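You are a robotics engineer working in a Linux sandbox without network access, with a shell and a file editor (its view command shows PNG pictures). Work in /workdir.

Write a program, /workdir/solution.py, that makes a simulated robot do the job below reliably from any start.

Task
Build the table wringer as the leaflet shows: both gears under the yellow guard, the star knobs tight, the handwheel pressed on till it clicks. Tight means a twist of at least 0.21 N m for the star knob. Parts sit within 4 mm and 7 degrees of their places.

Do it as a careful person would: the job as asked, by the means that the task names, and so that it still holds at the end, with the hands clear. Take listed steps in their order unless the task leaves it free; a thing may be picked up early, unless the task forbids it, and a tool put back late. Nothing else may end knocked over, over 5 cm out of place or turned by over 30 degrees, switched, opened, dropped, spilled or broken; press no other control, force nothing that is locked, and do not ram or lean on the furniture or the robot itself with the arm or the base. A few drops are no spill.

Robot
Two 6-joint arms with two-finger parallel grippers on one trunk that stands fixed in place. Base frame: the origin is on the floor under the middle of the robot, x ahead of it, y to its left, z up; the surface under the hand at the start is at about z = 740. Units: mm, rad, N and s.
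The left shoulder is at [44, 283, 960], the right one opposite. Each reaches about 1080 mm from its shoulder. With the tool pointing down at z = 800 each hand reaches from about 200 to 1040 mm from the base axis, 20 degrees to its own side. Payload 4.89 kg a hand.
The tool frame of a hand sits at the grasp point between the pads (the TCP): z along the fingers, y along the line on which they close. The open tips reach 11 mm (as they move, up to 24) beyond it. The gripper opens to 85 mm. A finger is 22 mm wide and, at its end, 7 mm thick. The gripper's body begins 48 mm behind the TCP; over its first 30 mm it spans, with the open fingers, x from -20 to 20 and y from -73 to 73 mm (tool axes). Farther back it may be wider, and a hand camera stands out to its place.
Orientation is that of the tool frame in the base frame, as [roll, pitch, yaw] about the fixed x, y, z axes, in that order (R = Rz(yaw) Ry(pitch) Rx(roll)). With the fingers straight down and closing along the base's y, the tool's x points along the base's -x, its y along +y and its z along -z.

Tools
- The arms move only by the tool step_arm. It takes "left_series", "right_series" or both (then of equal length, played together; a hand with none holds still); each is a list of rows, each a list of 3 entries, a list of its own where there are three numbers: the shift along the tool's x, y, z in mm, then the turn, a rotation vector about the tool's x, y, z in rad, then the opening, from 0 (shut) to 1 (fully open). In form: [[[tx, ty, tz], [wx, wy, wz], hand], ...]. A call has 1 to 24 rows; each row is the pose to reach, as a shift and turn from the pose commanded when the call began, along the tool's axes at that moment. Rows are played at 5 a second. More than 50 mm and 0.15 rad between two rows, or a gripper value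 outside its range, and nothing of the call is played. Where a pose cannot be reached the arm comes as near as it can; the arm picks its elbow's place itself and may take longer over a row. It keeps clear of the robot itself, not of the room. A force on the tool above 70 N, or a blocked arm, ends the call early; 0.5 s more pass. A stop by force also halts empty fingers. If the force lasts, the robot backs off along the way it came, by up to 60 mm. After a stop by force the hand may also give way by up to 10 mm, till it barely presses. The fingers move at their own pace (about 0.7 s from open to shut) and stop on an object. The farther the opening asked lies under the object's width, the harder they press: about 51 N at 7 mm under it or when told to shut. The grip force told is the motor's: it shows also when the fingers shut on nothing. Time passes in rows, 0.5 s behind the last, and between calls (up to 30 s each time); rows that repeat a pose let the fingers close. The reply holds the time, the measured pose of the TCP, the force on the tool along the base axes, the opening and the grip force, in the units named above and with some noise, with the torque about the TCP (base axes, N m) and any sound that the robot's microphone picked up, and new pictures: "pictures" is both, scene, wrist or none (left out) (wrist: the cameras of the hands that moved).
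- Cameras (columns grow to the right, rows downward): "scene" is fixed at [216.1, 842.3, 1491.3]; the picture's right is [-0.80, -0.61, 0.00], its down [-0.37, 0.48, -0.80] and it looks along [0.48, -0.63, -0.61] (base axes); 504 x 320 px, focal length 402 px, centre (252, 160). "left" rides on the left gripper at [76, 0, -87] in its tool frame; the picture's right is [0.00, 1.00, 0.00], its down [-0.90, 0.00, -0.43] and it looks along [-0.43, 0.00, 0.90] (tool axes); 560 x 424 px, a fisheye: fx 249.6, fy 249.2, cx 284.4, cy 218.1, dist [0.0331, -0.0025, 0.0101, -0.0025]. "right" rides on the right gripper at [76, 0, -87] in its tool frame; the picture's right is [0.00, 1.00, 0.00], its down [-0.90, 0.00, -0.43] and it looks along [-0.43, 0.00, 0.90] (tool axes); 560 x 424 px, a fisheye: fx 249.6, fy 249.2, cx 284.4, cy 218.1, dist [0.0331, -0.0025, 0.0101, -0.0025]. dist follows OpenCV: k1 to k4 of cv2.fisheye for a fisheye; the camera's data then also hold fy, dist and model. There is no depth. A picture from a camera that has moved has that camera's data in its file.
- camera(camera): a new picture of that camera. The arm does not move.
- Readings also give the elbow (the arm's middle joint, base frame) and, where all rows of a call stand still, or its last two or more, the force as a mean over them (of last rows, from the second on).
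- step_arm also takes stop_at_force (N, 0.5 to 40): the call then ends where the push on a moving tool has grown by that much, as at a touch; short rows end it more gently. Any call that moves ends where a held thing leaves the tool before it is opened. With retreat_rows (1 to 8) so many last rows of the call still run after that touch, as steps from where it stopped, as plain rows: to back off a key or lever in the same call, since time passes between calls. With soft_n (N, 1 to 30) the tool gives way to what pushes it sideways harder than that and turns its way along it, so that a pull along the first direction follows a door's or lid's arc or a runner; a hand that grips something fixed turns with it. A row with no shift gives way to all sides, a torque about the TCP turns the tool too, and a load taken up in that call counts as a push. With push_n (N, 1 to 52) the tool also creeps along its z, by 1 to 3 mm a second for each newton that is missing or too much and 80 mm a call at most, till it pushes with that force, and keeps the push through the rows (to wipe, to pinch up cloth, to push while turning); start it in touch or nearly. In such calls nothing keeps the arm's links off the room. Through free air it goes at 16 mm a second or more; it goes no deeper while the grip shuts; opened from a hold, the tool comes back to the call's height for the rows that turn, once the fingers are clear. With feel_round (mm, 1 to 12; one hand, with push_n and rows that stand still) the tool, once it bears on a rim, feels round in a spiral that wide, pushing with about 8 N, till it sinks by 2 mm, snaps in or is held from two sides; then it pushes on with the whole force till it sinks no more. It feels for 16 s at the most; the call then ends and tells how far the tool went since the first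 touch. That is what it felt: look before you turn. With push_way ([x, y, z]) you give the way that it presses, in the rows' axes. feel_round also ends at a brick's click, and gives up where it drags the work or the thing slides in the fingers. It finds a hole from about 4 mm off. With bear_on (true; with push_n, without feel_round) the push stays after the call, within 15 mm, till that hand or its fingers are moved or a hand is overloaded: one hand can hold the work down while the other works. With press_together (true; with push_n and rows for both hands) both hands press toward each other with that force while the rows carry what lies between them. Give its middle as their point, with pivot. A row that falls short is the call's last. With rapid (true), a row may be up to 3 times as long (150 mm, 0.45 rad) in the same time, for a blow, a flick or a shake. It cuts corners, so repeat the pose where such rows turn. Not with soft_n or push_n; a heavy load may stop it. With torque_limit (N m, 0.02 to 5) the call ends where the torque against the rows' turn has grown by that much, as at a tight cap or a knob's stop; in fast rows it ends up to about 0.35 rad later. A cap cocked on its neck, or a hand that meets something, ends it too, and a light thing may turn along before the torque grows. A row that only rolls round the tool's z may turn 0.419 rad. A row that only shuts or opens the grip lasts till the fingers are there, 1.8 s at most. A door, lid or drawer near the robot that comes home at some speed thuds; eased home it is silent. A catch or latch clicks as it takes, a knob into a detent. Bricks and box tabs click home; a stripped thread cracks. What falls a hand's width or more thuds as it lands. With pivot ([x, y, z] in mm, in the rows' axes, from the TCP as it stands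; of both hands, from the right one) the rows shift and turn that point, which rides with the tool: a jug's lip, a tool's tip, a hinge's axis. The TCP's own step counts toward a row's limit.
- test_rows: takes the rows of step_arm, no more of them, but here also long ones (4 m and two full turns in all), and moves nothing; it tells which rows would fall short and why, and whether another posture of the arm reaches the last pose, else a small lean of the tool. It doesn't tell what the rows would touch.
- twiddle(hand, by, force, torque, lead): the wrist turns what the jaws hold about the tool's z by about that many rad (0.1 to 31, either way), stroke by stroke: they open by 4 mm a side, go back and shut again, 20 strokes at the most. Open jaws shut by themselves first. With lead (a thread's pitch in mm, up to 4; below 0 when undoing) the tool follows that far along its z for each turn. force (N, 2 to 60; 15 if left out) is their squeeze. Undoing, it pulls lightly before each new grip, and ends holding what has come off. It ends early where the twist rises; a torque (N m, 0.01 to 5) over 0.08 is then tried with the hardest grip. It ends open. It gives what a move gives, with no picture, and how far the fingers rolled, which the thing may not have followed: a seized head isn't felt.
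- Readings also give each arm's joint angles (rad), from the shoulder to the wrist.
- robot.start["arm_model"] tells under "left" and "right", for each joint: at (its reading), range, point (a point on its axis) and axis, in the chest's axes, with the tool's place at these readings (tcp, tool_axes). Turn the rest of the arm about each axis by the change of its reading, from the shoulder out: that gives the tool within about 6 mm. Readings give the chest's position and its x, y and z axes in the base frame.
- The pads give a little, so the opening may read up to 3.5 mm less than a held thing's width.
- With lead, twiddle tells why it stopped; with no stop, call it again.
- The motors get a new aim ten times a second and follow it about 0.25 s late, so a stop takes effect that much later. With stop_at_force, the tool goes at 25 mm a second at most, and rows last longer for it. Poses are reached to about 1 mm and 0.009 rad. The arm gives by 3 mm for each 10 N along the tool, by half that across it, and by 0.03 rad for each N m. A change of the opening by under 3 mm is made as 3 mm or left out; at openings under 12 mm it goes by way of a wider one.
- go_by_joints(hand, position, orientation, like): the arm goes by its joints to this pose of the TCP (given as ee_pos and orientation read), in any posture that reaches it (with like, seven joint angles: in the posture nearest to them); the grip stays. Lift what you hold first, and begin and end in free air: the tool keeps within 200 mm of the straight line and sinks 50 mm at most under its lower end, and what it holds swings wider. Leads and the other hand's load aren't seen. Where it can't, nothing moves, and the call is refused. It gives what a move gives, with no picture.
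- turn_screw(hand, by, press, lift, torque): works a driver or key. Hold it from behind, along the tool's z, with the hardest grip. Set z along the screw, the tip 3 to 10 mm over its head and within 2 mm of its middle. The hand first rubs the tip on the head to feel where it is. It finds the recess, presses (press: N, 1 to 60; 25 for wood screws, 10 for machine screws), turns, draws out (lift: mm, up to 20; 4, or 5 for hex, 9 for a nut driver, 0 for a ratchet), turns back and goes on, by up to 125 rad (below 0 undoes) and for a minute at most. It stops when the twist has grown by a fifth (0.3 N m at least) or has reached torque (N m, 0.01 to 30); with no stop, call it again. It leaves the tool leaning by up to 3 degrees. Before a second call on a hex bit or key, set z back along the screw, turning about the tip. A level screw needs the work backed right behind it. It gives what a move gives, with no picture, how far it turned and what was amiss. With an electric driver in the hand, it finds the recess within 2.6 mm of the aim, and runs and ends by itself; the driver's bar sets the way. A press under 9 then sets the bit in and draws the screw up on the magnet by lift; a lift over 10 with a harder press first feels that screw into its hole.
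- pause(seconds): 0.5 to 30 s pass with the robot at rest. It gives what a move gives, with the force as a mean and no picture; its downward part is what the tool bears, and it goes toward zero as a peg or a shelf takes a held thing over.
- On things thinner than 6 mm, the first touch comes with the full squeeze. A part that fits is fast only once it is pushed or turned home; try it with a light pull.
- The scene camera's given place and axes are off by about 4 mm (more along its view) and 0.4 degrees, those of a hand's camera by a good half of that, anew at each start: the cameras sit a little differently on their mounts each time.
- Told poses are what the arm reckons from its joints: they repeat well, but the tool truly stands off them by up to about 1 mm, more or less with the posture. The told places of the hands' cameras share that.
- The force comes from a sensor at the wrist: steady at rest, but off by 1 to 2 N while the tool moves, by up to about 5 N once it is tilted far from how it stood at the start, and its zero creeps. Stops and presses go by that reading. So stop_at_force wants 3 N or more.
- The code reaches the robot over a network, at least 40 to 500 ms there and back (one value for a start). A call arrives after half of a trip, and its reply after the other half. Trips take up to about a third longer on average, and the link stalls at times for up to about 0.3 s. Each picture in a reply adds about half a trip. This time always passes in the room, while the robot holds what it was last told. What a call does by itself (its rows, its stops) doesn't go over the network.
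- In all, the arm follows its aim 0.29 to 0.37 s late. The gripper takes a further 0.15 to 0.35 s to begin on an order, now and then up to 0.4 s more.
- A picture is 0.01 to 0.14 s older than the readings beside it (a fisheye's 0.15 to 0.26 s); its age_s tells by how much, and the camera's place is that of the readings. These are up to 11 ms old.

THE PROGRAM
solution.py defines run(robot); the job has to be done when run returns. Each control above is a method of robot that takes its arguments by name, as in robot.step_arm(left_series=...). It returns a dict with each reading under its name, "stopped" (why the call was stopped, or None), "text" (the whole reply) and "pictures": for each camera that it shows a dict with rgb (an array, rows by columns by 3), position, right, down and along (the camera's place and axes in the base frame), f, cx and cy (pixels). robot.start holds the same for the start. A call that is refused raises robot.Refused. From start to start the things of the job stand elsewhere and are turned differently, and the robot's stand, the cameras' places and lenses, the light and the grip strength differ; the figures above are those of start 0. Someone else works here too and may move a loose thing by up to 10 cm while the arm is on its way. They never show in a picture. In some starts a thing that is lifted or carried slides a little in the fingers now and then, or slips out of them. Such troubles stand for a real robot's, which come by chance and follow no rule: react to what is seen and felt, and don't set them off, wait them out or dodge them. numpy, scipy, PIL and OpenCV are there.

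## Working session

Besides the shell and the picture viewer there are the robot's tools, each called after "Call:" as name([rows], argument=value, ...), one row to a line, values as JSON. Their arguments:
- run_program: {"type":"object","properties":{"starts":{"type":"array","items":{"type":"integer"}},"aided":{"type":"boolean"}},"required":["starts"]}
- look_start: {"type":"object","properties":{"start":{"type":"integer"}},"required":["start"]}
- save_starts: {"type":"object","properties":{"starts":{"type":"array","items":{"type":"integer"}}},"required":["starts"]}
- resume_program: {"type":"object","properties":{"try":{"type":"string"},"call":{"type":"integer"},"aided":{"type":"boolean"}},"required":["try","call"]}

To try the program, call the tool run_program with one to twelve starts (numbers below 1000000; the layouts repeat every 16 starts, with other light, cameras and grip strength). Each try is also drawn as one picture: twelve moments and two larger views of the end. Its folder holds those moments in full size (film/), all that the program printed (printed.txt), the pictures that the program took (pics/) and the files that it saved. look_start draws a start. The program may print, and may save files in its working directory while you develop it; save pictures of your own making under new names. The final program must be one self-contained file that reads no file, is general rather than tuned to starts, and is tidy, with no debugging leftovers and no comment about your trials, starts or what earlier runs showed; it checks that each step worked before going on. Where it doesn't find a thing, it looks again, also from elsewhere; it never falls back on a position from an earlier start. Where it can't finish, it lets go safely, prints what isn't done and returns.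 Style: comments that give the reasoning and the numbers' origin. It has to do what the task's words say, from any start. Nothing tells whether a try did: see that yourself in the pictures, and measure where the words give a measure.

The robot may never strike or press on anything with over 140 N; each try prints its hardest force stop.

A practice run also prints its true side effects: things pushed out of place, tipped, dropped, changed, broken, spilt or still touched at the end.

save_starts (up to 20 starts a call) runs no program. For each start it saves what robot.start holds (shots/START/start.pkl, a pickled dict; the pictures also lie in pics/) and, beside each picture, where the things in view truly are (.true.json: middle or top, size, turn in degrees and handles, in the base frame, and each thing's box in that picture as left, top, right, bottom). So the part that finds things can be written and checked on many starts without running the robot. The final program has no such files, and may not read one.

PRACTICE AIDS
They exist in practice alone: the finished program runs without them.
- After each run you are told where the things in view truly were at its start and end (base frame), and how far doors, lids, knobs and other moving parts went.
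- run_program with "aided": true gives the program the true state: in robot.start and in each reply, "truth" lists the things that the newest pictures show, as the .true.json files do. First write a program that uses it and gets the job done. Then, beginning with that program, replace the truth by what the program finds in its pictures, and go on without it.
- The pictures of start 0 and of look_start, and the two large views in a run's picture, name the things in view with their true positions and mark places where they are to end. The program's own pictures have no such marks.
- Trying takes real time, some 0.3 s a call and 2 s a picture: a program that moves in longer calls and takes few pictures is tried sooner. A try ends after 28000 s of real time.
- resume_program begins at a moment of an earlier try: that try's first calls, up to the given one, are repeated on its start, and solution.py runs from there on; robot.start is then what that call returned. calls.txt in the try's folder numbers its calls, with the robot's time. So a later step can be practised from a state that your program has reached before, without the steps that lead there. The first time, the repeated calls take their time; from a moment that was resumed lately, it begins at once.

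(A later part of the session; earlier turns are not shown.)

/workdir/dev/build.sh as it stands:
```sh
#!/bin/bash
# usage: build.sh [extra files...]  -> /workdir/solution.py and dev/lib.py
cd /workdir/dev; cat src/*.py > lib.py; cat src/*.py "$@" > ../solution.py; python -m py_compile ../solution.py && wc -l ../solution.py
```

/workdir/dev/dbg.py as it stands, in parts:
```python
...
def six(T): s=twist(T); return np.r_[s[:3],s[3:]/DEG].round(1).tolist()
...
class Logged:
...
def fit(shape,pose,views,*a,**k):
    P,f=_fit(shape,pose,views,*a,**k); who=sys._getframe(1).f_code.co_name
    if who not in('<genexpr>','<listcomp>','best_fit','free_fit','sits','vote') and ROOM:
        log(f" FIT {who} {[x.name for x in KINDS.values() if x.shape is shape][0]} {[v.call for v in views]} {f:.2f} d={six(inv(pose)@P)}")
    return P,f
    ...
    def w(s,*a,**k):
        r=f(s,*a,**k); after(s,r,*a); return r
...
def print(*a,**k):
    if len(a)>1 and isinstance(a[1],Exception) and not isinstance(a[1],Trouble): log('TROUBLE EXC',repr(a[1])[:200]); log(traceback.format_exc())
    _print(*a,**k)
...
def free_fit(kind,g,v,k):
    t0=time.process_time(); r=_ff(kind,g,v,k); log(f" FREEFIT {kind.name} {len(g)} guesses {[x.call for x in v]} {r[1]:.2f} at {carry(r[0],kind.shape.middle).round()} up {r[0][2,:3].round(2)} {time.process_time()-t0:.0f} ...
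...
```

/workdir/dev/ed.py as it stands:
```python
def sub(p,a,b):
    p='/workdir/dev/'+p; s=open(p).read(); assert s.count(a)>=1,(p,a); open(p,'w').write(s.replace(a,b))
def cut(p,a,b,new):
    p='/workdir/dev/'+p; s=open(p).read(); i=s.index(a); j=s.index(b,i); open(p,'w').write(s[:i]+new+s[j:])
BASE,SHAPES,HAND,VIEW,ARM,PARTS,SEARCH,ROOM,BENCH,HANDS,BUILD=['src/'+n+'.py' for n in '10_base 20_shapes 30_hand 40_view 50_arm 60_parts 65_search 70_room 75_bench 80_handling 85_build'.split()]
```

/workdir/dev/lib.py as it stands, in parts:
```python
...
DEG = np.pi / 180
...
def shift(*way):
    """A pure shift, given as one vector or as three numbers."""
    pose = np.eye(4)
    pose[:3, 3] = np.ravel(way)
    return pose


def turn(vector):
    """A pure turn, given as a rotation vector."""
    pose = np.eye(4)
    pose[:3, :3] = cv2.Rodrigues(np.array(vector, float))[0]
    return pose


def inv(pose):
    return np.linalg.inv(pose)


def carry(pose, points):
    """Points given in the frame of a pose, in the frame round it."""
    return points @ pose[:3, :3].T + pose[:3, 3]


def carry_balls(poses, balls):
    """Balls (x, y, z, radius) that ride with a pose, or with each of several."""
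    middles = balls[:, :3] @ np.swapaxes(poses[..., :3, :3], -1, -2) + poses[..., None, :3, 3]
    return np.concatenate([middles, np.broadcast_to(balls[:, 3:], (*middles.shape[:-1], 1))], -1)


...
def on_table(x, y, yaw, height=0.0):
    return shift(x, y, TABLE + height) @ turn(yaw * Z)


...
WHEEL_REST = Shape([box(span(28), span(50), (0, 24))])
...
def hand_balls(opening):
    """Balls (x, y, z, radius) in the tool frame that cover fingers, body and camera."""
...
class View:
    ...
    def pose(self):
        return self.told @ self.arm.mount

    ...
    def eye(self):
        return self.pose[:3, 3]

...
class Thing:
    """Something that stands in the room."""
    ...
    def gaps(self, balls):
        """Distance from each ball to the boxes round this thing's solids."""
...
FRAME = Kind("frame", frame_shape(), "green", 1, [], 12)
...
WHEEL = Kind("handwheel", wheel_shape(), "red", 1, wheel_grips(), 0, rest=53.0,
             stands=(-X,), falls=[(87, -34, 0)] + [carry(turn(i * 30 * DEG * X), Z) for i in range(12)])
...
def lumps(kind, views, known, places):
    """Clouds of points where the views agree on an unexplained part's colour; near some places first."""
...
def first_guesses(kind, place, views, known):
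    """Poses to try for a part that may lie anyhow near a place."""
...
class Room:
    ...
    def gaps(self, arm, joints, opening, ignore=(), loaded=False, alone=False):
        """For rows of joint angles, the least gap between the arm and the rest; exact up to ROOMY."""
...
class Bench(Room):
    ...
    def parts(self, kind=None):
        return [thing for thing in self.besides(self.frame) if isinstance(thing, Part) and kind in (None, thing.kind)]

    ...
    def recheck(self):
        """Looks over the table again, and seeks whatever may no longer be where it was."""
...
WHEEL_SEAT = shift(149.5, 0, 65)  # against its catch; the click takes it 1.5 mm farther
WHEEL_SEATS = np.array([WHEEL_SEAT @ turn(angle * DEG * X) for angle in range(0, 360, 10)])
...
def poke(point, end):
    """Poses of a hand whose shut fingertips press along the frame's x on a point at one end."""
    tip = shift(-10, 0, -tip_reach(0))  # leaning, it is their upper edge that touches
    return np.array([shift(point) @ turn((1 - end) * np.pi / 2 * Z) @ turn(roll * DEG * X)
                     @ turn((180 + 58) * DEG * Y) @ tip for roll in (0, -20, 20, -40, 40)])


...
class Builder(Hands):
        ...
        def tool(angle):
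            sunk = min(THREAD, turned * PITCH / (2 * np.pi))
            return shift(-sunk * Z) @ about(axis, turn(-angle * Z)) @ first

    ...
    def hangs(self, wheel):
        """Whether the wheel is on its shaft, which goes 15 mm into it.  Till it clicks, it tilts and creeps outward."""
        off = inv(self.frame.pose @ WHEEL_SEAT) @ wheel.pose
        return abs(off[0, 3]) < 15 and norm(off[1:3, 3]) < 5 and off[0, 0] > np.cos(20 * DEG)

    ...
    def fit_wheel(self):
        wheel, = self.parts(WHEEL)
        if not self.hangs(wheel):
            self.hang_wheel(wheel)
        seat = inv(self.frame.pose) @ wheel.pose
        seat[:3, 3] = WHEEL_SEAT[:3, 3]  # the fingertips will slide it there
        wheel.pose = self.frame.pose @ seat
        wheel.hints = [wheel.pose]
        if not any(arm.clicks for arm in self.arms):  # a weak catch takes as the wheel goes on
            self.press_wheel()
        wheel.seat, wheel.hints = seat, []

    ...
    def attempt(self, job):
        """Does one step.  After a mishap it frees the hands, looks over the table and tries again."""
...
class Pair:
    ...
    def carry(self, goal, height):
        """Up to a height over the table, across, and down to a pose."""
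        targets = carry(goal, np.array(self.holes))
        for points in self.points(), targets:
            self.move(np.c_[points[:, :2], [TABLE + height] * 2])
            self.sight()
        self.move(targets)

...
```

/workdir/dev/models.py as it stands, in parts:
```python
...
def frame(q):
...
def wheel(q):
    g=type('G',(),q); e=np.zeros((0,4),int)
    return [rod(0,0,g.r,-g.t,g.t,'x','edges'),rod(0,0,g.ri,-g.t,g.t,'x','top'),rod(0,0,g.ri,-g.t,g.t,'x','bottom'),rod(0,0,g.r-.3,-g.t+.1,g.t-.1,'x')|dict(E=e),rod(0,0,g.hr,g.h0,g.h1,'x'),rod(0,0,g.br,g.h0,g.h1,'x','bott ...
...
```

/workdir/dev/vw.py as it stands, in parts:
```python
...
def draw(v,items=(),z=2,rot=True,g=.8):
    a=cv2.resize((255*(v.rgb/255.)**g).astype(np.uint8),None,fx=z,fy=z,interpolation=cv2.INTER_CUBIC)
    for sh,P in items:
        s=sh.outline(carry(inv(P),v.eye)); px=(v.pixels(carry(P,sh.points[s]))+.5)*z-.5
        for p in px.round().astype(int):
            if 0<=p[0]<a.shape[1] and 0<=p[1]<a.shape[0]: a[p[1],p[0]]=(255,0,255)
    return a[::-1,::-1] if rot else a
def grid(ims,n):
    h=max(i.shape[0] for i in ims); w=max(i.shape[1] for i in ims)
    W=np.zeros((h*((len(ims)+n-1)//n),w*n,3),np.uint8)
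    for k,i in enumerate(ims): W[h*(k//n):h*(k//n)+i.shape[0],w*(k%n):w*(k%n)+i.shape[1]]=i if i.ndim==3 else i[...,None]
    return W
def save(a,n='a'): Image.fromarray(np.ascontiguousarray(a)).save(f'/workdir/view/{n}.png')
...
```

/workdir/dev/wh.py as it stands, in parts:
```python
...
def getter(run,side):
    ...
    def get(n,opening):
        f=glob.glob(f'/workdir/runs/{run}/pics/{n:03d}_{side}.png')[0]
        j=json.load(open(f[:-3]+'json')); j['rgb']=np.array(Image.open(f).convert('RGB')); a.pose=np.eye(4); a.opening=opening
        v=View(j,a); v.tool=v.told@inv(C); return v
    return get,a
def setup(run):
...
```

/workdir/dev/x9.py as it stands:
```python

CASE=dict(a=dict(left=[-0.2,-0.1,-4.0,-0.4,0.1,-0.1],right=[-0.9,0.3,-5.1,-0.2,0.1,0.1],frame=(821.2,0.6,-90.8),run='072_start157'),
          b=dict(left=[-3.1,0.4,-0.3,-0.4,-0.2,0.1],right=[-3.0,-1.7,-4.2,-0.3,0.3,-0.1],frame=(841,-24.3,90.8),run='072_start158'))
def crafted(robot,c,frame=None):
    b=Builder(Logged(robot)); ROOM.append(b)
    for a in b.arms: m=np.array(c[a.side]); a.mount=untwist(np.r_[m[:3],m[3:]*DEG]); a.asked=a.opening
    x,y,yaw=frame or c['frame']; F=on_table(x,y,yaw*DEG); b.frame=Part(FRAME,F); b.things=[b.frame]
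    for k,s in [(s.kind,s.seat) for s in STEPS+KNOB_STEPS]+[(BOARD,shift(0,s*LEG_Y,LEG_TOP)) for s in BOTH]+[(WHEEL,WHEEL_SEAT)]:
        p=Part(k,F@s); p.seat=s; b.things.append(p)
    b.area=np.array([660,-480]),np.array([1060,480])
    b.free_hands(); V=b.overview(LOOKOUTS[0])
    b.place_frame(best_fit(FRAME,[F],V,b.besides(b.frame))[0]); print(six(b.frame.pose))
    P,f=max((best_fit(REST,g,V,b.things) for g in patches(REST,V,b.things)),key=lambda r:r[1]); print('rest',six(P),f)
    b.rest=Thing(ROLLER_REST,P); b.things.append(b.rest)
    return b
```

Call:
resume_program(try="072_start158", call=604)

```text
start 158: the program ran to its end; ended at 1569 s after 85 calls; force stops 0; side effects: none; picture: runs/075_start158/film.png
truly, at the start (base frame, mm): wringer frame middle [868.0, -65.0, 827.0], turned 98.0 degrees; drip pan middle [841.0, 529.0, 748.0], turned -11.0 degrees; bronze bearing block middle [901.0, 293.0, 750.0], turned 32.0 degrees; black pressure block middle [669.0, -490.0, 754.0], turned -62.0 degrees; red spring middle [662.0, 228.0, 750.0], turned 61.0 degrees; bronze bearing block middle [804.0, 166.0, 750.0], turned 148.0 degrees; black pressure block middle [654.0, -382.0, 754.0], turned -110.0 degrees; red spring middle [625.0, 351.0, 750.0], turned 174.0 degrees; cream roller middle [716.0, 0.0, 766.0], turned -4.0 degrees; blue roller middle [653.0, 17.0, 766.0], turned -4.0 degrees; feed board middle [896.0, -308.0, 756.0], turned 21.0 degrees; feed board middle [928.0, -392.0, 756.0], turned 21.0 degrees; yellow gear guard middle [887.0, 214.0, 784.0], turned 41.0 degrees; top bar middle [838.0, 420.0, 746.0], turned -1.0 degrees; star knob middle [817.0, 251.0, 749.0], turned 174.0 degrees; star knob middle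 [707.0, 231.0, 749.0], turned -94.0 degrees
truly, at the end (base frame, mm): wringer frame middle [841.0, -22.0, 827.0], turned 95.0 degrees; drip pan middle [840.0, -8.0, 762.0], turned 94.0 degrees; black pressure block middle [831.0, 108.0, 863.0], turned 95.0 degrees; red spring middle [830.0, 109.0, 879.0], turned 165.0 degrees; cream roller middle [840.0, -5.0, 804.0], turned -176.0 degrees; blue roller middle [842.0, -19.0, 840.0], turned 5.0 degrees; feed board middle [902.0, -2.0, 818.0], turned 95.0 degrees; feed board middle [778.0, -13.0, 818.0], turned 95.0 degrees; yellow gear guard middle [852.0, -147.0, 822.0], turned 94.0 degrees; top bar middle [841.0, -6.0, 896.0], turned -85.0 degrees; star knob middle [852.0, 109.0, 911.0], turned 170.0 degrees; star knob middle [828.0, -123.0, 911.0], turned -78.0 degrees; red handwheel middle [828.0, 154.0, 804.0], turned 4.0 degrees; wheel stand middle [679.0, -282.0, 752.0], turned -75.0 degrees
[839.1, -6.8, 740.0, 0.0, 0.0, 94.7]
rest [684.4, 4.1, 740.0, 0.0, -0.0, 86.7] 0.8813949147615863
Trouble: the guard does not sit on its seat
True
```

```bash
cd /workdir/dev; cat > x11.py <<'E'
def run(robot):
    b=crafted(robot,CASE['a']); w,=b.parts(WHEEL); w.seat=None; w.hints=[w.pose]
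    b.recheck(); print('wheel',six(inv(b.frame.pose@WHEEL_SEAT)@w.pose),b.hangs(w))
    print(b.attempt(b.fit_wheel),b.attempt(b.inspect)); b.attempt(b.free_hands)
E
./build.sh dbg.py x9.py x11.py; python3 - <<'E'
from vw import *
F=Thing(FRAME.shape,np.eye(4)); tools=shift(12*X)@poke(carry(WHEEL_SEAT,6.7*X),1); B=carry_balls(tools,hand_balls(0))
for tiltv in 0*Y,0.1*Y,-0.1*Y,0.2*Y,0.1*Z:
    G=np.array([Thing(WHEEL.shape,WHEEL_SEAT@turn(tiltv)@turn(a*DEG*X)).gaps(B).min(1) for a in range(0,360,5)])
    print(tiltv,G.max(1).min().round(1),G[:,0].min().round(1))
E
```

```text
2904 ../solution.py
[0. 0. 0.] 9.3 7.7
[0.  0.1 0. ] 5.8 4.7
[-0.  -0.1 -0. ] 10.0 9.4
[0.  0.2 0. ] 2.8 1.3
[0.  0.  0.1] 9.6 6.5
```

Call:
resume_program(try="072_start157", call=457)

```text
start 157: the program ran to its end; ended at 1083 s after 49 calls; force stops 0; side effects: none; picture: runs/076_start157/film.png
truly, at the start (base frame, mm): wringer frame middle [851.0, -24.0, 827.0], turned -87.0 degrees; drip pan middle [938.0, 333.0, 748.0], turned -14.0 degrees; bronze bearing block middle [829.0, 245.0, 750.0], turned 141.0 degrees; black pressure block middle [784.0, -543.0, 754.0], turned -157.0 degrees; red spring middle [687.0, 231.0, 750.0], turned -79.0 degrees; bronze bearing block middle [1015.0, -16.0, 750.0], turned -122.0 degrees; black pressure block middle [723.0, -444.0, 754.0], turned 1.0 degrees; red spring middle [619.0, 224.0, 750.0], turned -4.0 degrees; cream roller middle [695.0, -7.0, 766.0], turned -1.0 degrees; blue roller middle [632.0, 7.0, 766.0], turned -1.0 degrees; feed board middle [937.0, -295.0, 756.0], turned 3.0 degrees; feed board middle [941.0, -385.0, 756.0], turned 3.0 degrees; yellow gear guard middle [972.0, 160.0, 784.0],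 turned -6.0 degrees; top bar middle [828.0, 489.0, 746.0], turned -161.0 degrees; star knob middle [769.0, 209.0, 749.0], turned 135.0 degrees; star knob middle [641.0, 531.0, 749.0], turned 71.0 degrees
truly, at the end (base frame, mm): wringer frame middle [822.0, 16.0, 827.0], turned -91.0 degrees; drip pan middle [821.0, 1.0, 762.0], turned -91.0 degrees; black pressure block middle [823.0, 117.0, 863.0], turned -91.0 degrees; red spring middle [822.0, 117.0, 878.0], turned -80.0 degrees; black pressure block middle [820.0, -114.0, 863.0], turned 89.0 degrees; cream roller middle [822.0, 0.0, 804.0], turned -1.0 degrees; blue roller middle [821.0, 12.0, 840.0], turned -1.0 degrees; feed board middle [884.0, 1.0, 818.0], turned 89.0 degrees; feed board middle [758.0, 3.0, 818.0], turned 89.0 degrees; yellow gear guard middle [824.0, 142.0, 822.0], turned -91.0 degrees; top bar middle [822.0, 2.0, 896.0], turned 90.0 degrees; star knob middle [799.0, -113.0, 911.0], turned -177.0 degrees; star knob middle [845.0, 116.0, 911.0], turned 69.0 degrees; red handwheel middle [821.0, -160.0, 804.0], turned -1.0 degrees; wheel stand middle [697.0, -266.0, 752.0], turned -91.0 degrees
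[822.6, 1.1, 740.0, -0.0, 0.0, -90.9]
rest [664.3, -5.4, 740.0, 0.0, -0.0, 89.8] 0.8837344823551688
wheel [2.2, -0.5, -0.3, 47.2, 4.7, -2.2] True
True True
```

```bash
cd /workdir/dev; cat > e.py <<'E'
from ed import *
sub(BUILD,'''        seat = inv(self.frame.pose) @ wheel.pose
        seat[:3, 3] = WHEEL_SEAT[:3, 3]  # the fingertips will slide it there
        wheel.pose = self.frame.pose @ seat
''','''        seat = max(WHEEL_SEATS, key=lambda seat: np.trace(inv(self.frame.pose @ seat) @ wheel.pose))
        wheel.pose = self.frame.pose @ seat  # turned as it is; the fingertips will slide it there
''')
E
python3 e.py; ./build.sh dbg.py; grep -E "touch|press_wheel|SITS|FIT" ../runs/076_start157/trace.txt | cut -c1-200; cat > w2.py <<'E'
from wh import *
get,_=setup('072_start157')
V=[get['right'](559,85) if glob.glob('/workdir/runs/072_start157/pics/559_right.png') else get['left'](559,85),get['right'](561,85),get['left'](564,85)]
place=lumps(WHEEL,V,[],[np.array([697,-240,770.])])[0].mean(0); print(place)
rest=Thing(WHEEL_REST,on_table(697,-266,-1*DEG))
P,f=free_fit(WHEEL,first_guesses(WHEEL,place,V,[rest]),V,[rest]); print(P[:3,3],P[:3,0],f)
W=[get['right'](n,24) for n in(568,594,620,646)]
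ims=[]
for v in W:
    Q,g=fit(WHEEL.shape,P,[v],[3,3,.3,.001,.001,.05],(8,6,4,3,2,1.5)); print(round(g,2),six(inv(P)@Q),'tool in wheel',(inv(Q)@v.tool@shift(65*Z))[:3,3].round(1),(inv(Q)@v.tool)[:3,2].round(2))
    ims.append(draw(v,[(WHEEL.shape,Q)],3)[350:1050,550:1150])
save(grid(ims,4))
E
python3 w2.py
```

```text
2884 ../solution.py
 FREEFIT handwheel 49 guesses [22, 24, 27] 0.79 at [ 820. -163.  804.] up [-0.09  0.73  0.68] 25s
  28 t=1033.2 travel<touch r20 p=[808.6, -262.8, 856.7] f=[0.3, -2.2, 0.8] o=0.0 g=32.4
  29 t=1034.8 travel<touch r4 p=[816.0, -222.1, 808.3] f=[0.6, -2.2, 1.0] o=0.0 g=32.4
  30 t=1036.0 touch<press_wheel r2 p=[817.0, -193.5, 808.8] f=[0.9, -2.6, 0.9] o=0.0 g=32.1
  31 t=1037.8 touch<press_wheel r5 stop_at_force=5 p=[816.9, -180.7, 808.5] f=[1.1, -3.4, 0.9] o=0.0 g=33.9 STOP=stopped in row 5 (right hand): the force on the tool changed by as much as was asked; t
  32 t=1042.1 travel<touch l17 p=[826.4, 225.5, 776.5] f=[1.5, 0.5, -0.4] o=0.0 g=34.4
  33 t=1043.4 touch<press_wheel l2 p=[826.7, 197.3, 776.3] f=[1.2, 0.6, -0.3] o=0.0 g=35.1
  34 t=1045.2 touch<press_wheel l5 stop_at_force=5 p=[826.5, 185.3, 776.2] f=[1.3, 1.3, -0.8] o=0.0 g=34.6 STOP=stopped in row 5 (left hand): the force on the tool changed by as much as was asked; the
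  35 t=1047.0 push<press_wheel r5 push_n=16 p=[817.1, -180.2, 808.8] f=[-1.0, -16.9, 0.7] o=0.0 g=34.9
  36 t=1048.8 push<press_wheel r5 push_n=23 p=[817.5, -180.2, 809.0] f=[-2.0, -23.3, 0.7] o=0.0 g=33.9
  37 t=1050.7 push<press_wheel r5 push_n=30 p=[817.4, -180.0, 809.2] f=[-0.7, -31.0, 0.8] o=0.0 g=33.7
  38 t=1052.7 push<press_wheel r5 push_n=37 p=[817.3, -179.9, 809.1] f=[-1.3, -37.1, 1.1] o=0.0 g=34.1
  39 t=1054.5 push<press_wheel r5 push_n=44 p=[816.8, -178.7, 809.1] f=[-6.7, -44.5, 1.0] o=0.0 g=33.8 EXTRA={'heard': 'snap'}
  40 t=1056.0 press_wheel<fit_wheel r3 p=[816.6, -200.4, 808.2] f=[0.6, -2.4, 1.0] o=0.0 g=32.7
  41 t=1057.4 press_wheel<fit_wheel l3 p=[827.5, 225.0, 776.3] f=[1.4, 0.4, -0.5] o=0.0 g=34.4
 FIT measure frame [45, 48] 0.73 d=[-0.0, -0.2, -0.2, 0.0, 0.0, 0.1]
 SITS guard True
 SITS feed board True
 SITS feed board True
right [10, 13, 17, 20, 22, 25, 27, 30] [-0.9, 0.3, -5.1, -0.2, 0.1, 0.1] 0.6621581120887249
left [3, 6, 35, 38, 40, 43, 45, 48] [-0.2, -0.1, -4.0, -0.4, 0.1, -0.1] 0.7843388072907642
[ 705.5  -224.58  764.61]Traceback (most recent call last):
  File "/workdir/dev/w2.py", line 6, in <module>
    P,f=free_fit(WHEEL,first_guesses(WHEEL,place,V,[rest]),V,[rest]); print(P[:3,3],P[:3,0],f)
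        ~~~~~~~~^^^^^^^^^^^^^^^^^^^^^^^^^^^^^^^^^^^^^^^^^^^^^^^^^^^^
  File "/workdir/solution.py", line 2836, in free_fit
    t0=time.process_time(); r=_ff(kind,g,v,k); log(f" FREEFIT {kind.name} {len(g)} guesses {[x.call for x in v]} {r[1]:.2f} at {carry(r[0],kind.shape.middle).round()} up {r[0][2,:3].round(2)} {time.process_time()-t0:.0f}s"); return r
                                                                                             ^^^^^^
AttributeError: 'View' object has no attribute 'call'
```

View /workdir/view/a.png

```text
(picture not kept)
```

```bash
cd /workdir/dev; sed -i 's/v.tool=v.told@inv(C); return v/v.tool=v.told@inv(C); v.call=n; return v/' wh.py; python3 w2.py
```

```text
right [10, 13, 17, 20, 22, 25, 27, 30] [-0.9, 0.3, -5.1, -0.2, 0.1, 0.1] 0.6621581120887249
left [3, 6, 35, 38, 40, 43, 45, 48] [-0.2, -0.1, -4.0, -0.4, 0.1, -0.1] 0.7843388072907642
[ 705.5  -224.58  764.61]
[ 706.18 -224.78  761.97] [ 0.02 -0.35 -0.94] 0.48836567424312416
0.8 [-0.3, -0.2, -0.3, -0.8, 0.3, 0.1] tool in wheel [-39.7  19.1 -30. ] [ 1.   -0.01  0.01]
0.65 [-0.2, -0.1, 0.1, 2.4, -0.8, -0.3] tool in wheel [-42.6  18.2 -31.1] [ 1.  0. -0.]
0.69 [-0.1, 0.5, -0.2, -1.7, 0.6, 0.2] tool in wheel [-40.1  20.2 -31. ] [ 1.   -0.01  0.02]
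0.7 [-0.2, 0.2, -0.0, 0.4, -0.1, -0.1] tool in wheel [-40.3  17.1 -25.6] [ 0.91  0.13 -0.4 ]
```

View /workdir/view/a.png

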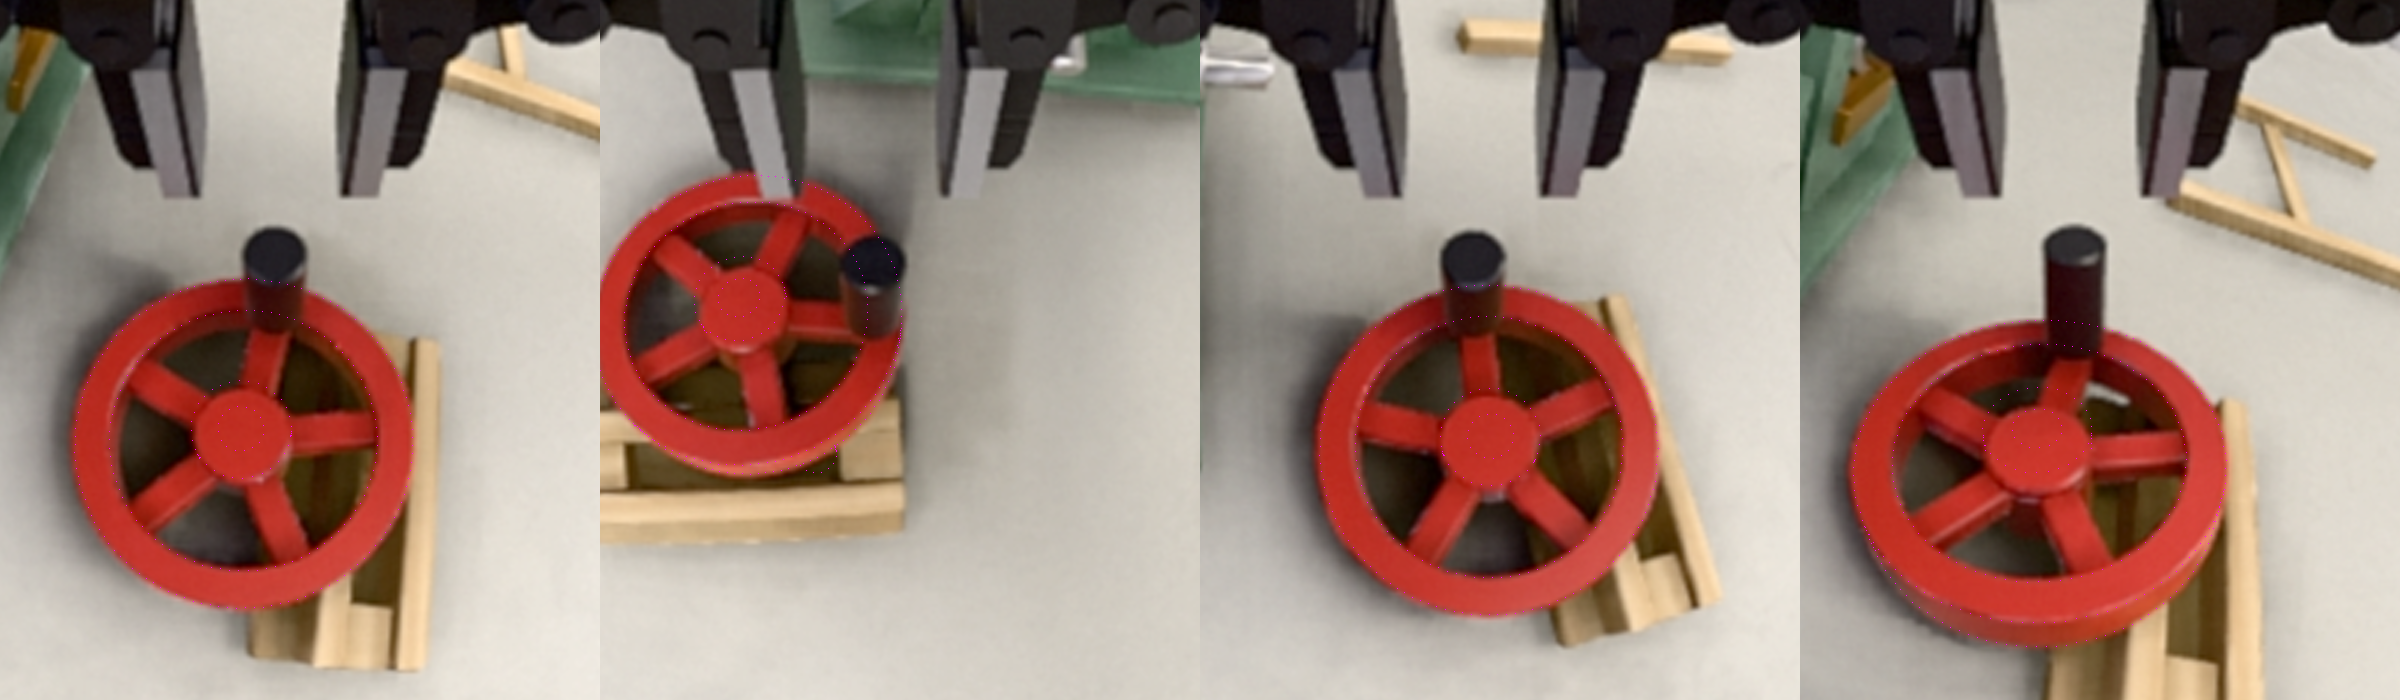

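```bash
cd /workdir/dev; ./build.sh; cp ../solution.py final_077.py; rm -rf src_v077; cp -r src src_v077; awk 'length>120' ../solution.py; python3 -m pyflakes ../solution.py 2>&1 | head; diff final_072.py final_077.py
```

```text
2757 ../solution.py
python3.13: No module named pyflakes
1658a1659,1661
>     def parts(self, kind=None):
>         return [thing for thing in self.besides(self.frame) if isinstance(thing, Part) and kind in (None, thing.kind)]
> 
1660,1661c1663
<         return [thing for thing in self.things if isinstance(thing, Part) and thing.seat is None
<                 and thing is not self.frame and kind in (None, thing.kind)]
---
>         return [part for part in self.parts(kind) if part.seat is None]
1921c1923
<         """Grips a part and lifts it."""
---
>         """Grips a part and lifts it.  None weighs over 5 N; one that is caught would tip the frame."""
1926,1928c1928,1935
<         part.taken_from = part.pose
<         if not arm.line(shift(self.lift(part) * Z) @ arm.pose):
<             raise Trouble(f"the {part.kind.name} did not come up with the hand")
---
>         part.taken_from, tool, up = part.pose, arm.pose, shift(self.lift(part) * Z)
>         drawn_out = shift(-30 * tool[:3, 2] * [1, 1, 0]) @ tool  # from under something, toward the hand's side
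>         for way in [up @ tool], [drawn_out, up @ drawn_out]:
>             if all(arm.line(pose, stop_at_force=15) for pose in way):
>                 return
>         arm.line(tool, stop_at_force=10)
>         self.let_go(arm)
>         raise Trouble(f"the {part.kind.name} did not come up with the hand")
2083a2091
> GUARD_STEP = Step(GUARD, shift(-141, 0, 38), 105)
2089,2090c2097
<          + [Step(GUARD, shift(-141, 0, 38), 105),
<             Step(BAR, shift(0, 0, POST_TOP), 40, 70)])  # from in front, since it hides the studs
---
>          + [GUARD_STEP, Step(BAR, shift(0, 0, POST_TOP), 40, 70)])  # from in front, since it hides the studs
2359c2366,2367
<         return (found > max(ABSENT, fits[1][1] - 0.1, fits[2][1] - 0.1)
---
>         least = LIKELY if part.kind in (GUARD, BAR, BOARD) else ABSENT  # the others lie deep in the frame
>         return (found > max(least, fits[1][1] - 0.1, fits[2][1] - 0.1)
2374,2376c2382,2384
<     def fell_into_place(self, kind, seats):
<         """Whether a part that slipped has landed on one of some seats; if so it counts as built in."""
<         for part, seat in itertools.product(self.loose(kind), seats):
---
>     def in_place(self, kind, seats):
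>         """Whether a part is on one of some seats already.  One that has fallen there counts as built in."""
>         for part, seat in itertools.product(self.parts(kind), seats):
2378c2386
<             if norm(off[:3]) < 3 and norm(off[3:] * (1 - kind.spins)) < 5 * DEG:
---
>             if not part.hints and norm(off[:3]) < 3 and norm(off[3:] * (1 - kind.spins)) < 5 * DEG:
2384c2392
<         if self.fell_into_place(step.kind, step.seat @ step.kind.copies):
---
>         if self.in_place(step.kind, step.seat @ step.kind.copies):
2407,2408c2415,2416
<         knob = next((thing for thing in self.things if getattr(thing, "kind", None) is KNOB
<                      and thing.seat is not None and norm(thing.pose[:3, 3] - seat[:3, 3]) < 10), None)
---
>         knob = next((part for part in self.parts(KNOB)
>                      if part.seat is not None and norm(part.pose[:3, 3] - seat[:3, 3]) < 10), None)
2505c2513
<         if self.fell_into_place(BOARD, inv(self.frame.pose) @ seat @ BOARD.copies):
---
>         if self.in_place(BOARD, inv(self.frame.pose) @ seat @ BOARD.copies):
2535c2543,2548
<     def hang_wheel(self):
---
>     def hangs(self, wheel):
>         """Whether the wheel is on its shaft, which goes 15 mm into it.  Till it clicks, it tilts and creeps outward."""
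>         off = inv(self.frame.pose @ WHEEL_SEAT) @ wheel.pose
>         return abs(off[0, 3]) < 15 and norm(off[1:3, 3]) < 5 and off[0, 0] > np.cos(20 * DEG)
> 
>     def hang_wheel(self, wheel):
2538,2539d2550
<         if self.fell_into_place(WHEEL, WHEEL_SEATS):
<             return
2542c2553
<         move.part.hints.append(move.goal)
---
>         wheel.hints.append(move.goal)
2547c2558,2564
<         self.check_seat(move.part, place, [move.arm.look()])
---
>         views = [move.arm.look()]
>         self.sight_frame(views)
>         fits = [fit(wheel.shape, self.frame.pose @ shift(far * X) @ place, views, [2, 2, 2, 0.03, 0.03, 0.03],
>                     (5, 3, 2, 1.5), self.besides(wheel)) for far in (0, 5, 10)]
>         wheel.pose, found = max(fits, key=lambda result: result[1])
>         if found < PRESENT or not self.hangs(wheel):
>             raise Trouble("the handwheel does not hang on its shaft")
2567,2568d2583
<         if any(arm.clicks for arm in self.arms):
<             return
2581a2597,2607
>     def fit_wheel(self):
>         wheel, = self.parts(WHEEL)
>         if not self.hangs(wheel):
>             self.hang_wheel(wheel)
>         seat = max(WHEEL_SEATS, key=lambda seat: np.trace(inv(self.frame.pose @ seat) @ wheel.pose))
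>         wheel.pose = self.frame.pose @ seat  # turned as it is; the fingertips will slide it there
>         wheel.hints = [wheel.pose]
>         if not any(arm.clicks for arm in self.arms):  # a weak catch takes as the wheel goes on
>             self.press_wheel()
>         wheel.seat, wheel.hints = seat, []
> 
2583a2610,2621
>     def inspect(self):
>         """A last look at the parts that nothing holds down.  One that is off its seat goes in at the next try."""
>         self.insert(GUARD_STEP)
>         for far in True, False:
>             self.fit_board(far)
>         along, ends = self.frame.pose[:3, 0], [carry(self.frame.pose, (end * 160, 0, 110)) for end in BOTH]
>         views = [view for point in ends for view in self.look_closer(point, 1, along)]
>         self.sight_frame(views)
>         for part in self.parts(GUARD) + self.parts(BOARD):
>             seat, part.seat = part.seat, None
>             self.check_seat(part, seat, views)
> 
2605c2643
<                    ("handwheel", self.hang_wheel), ("pressing the handwheel on", self.press_wheel)])
---
>                    ("handwheel", self.fit_wheel), ("seeing that guard and boards still sit", self.inspect)])
```

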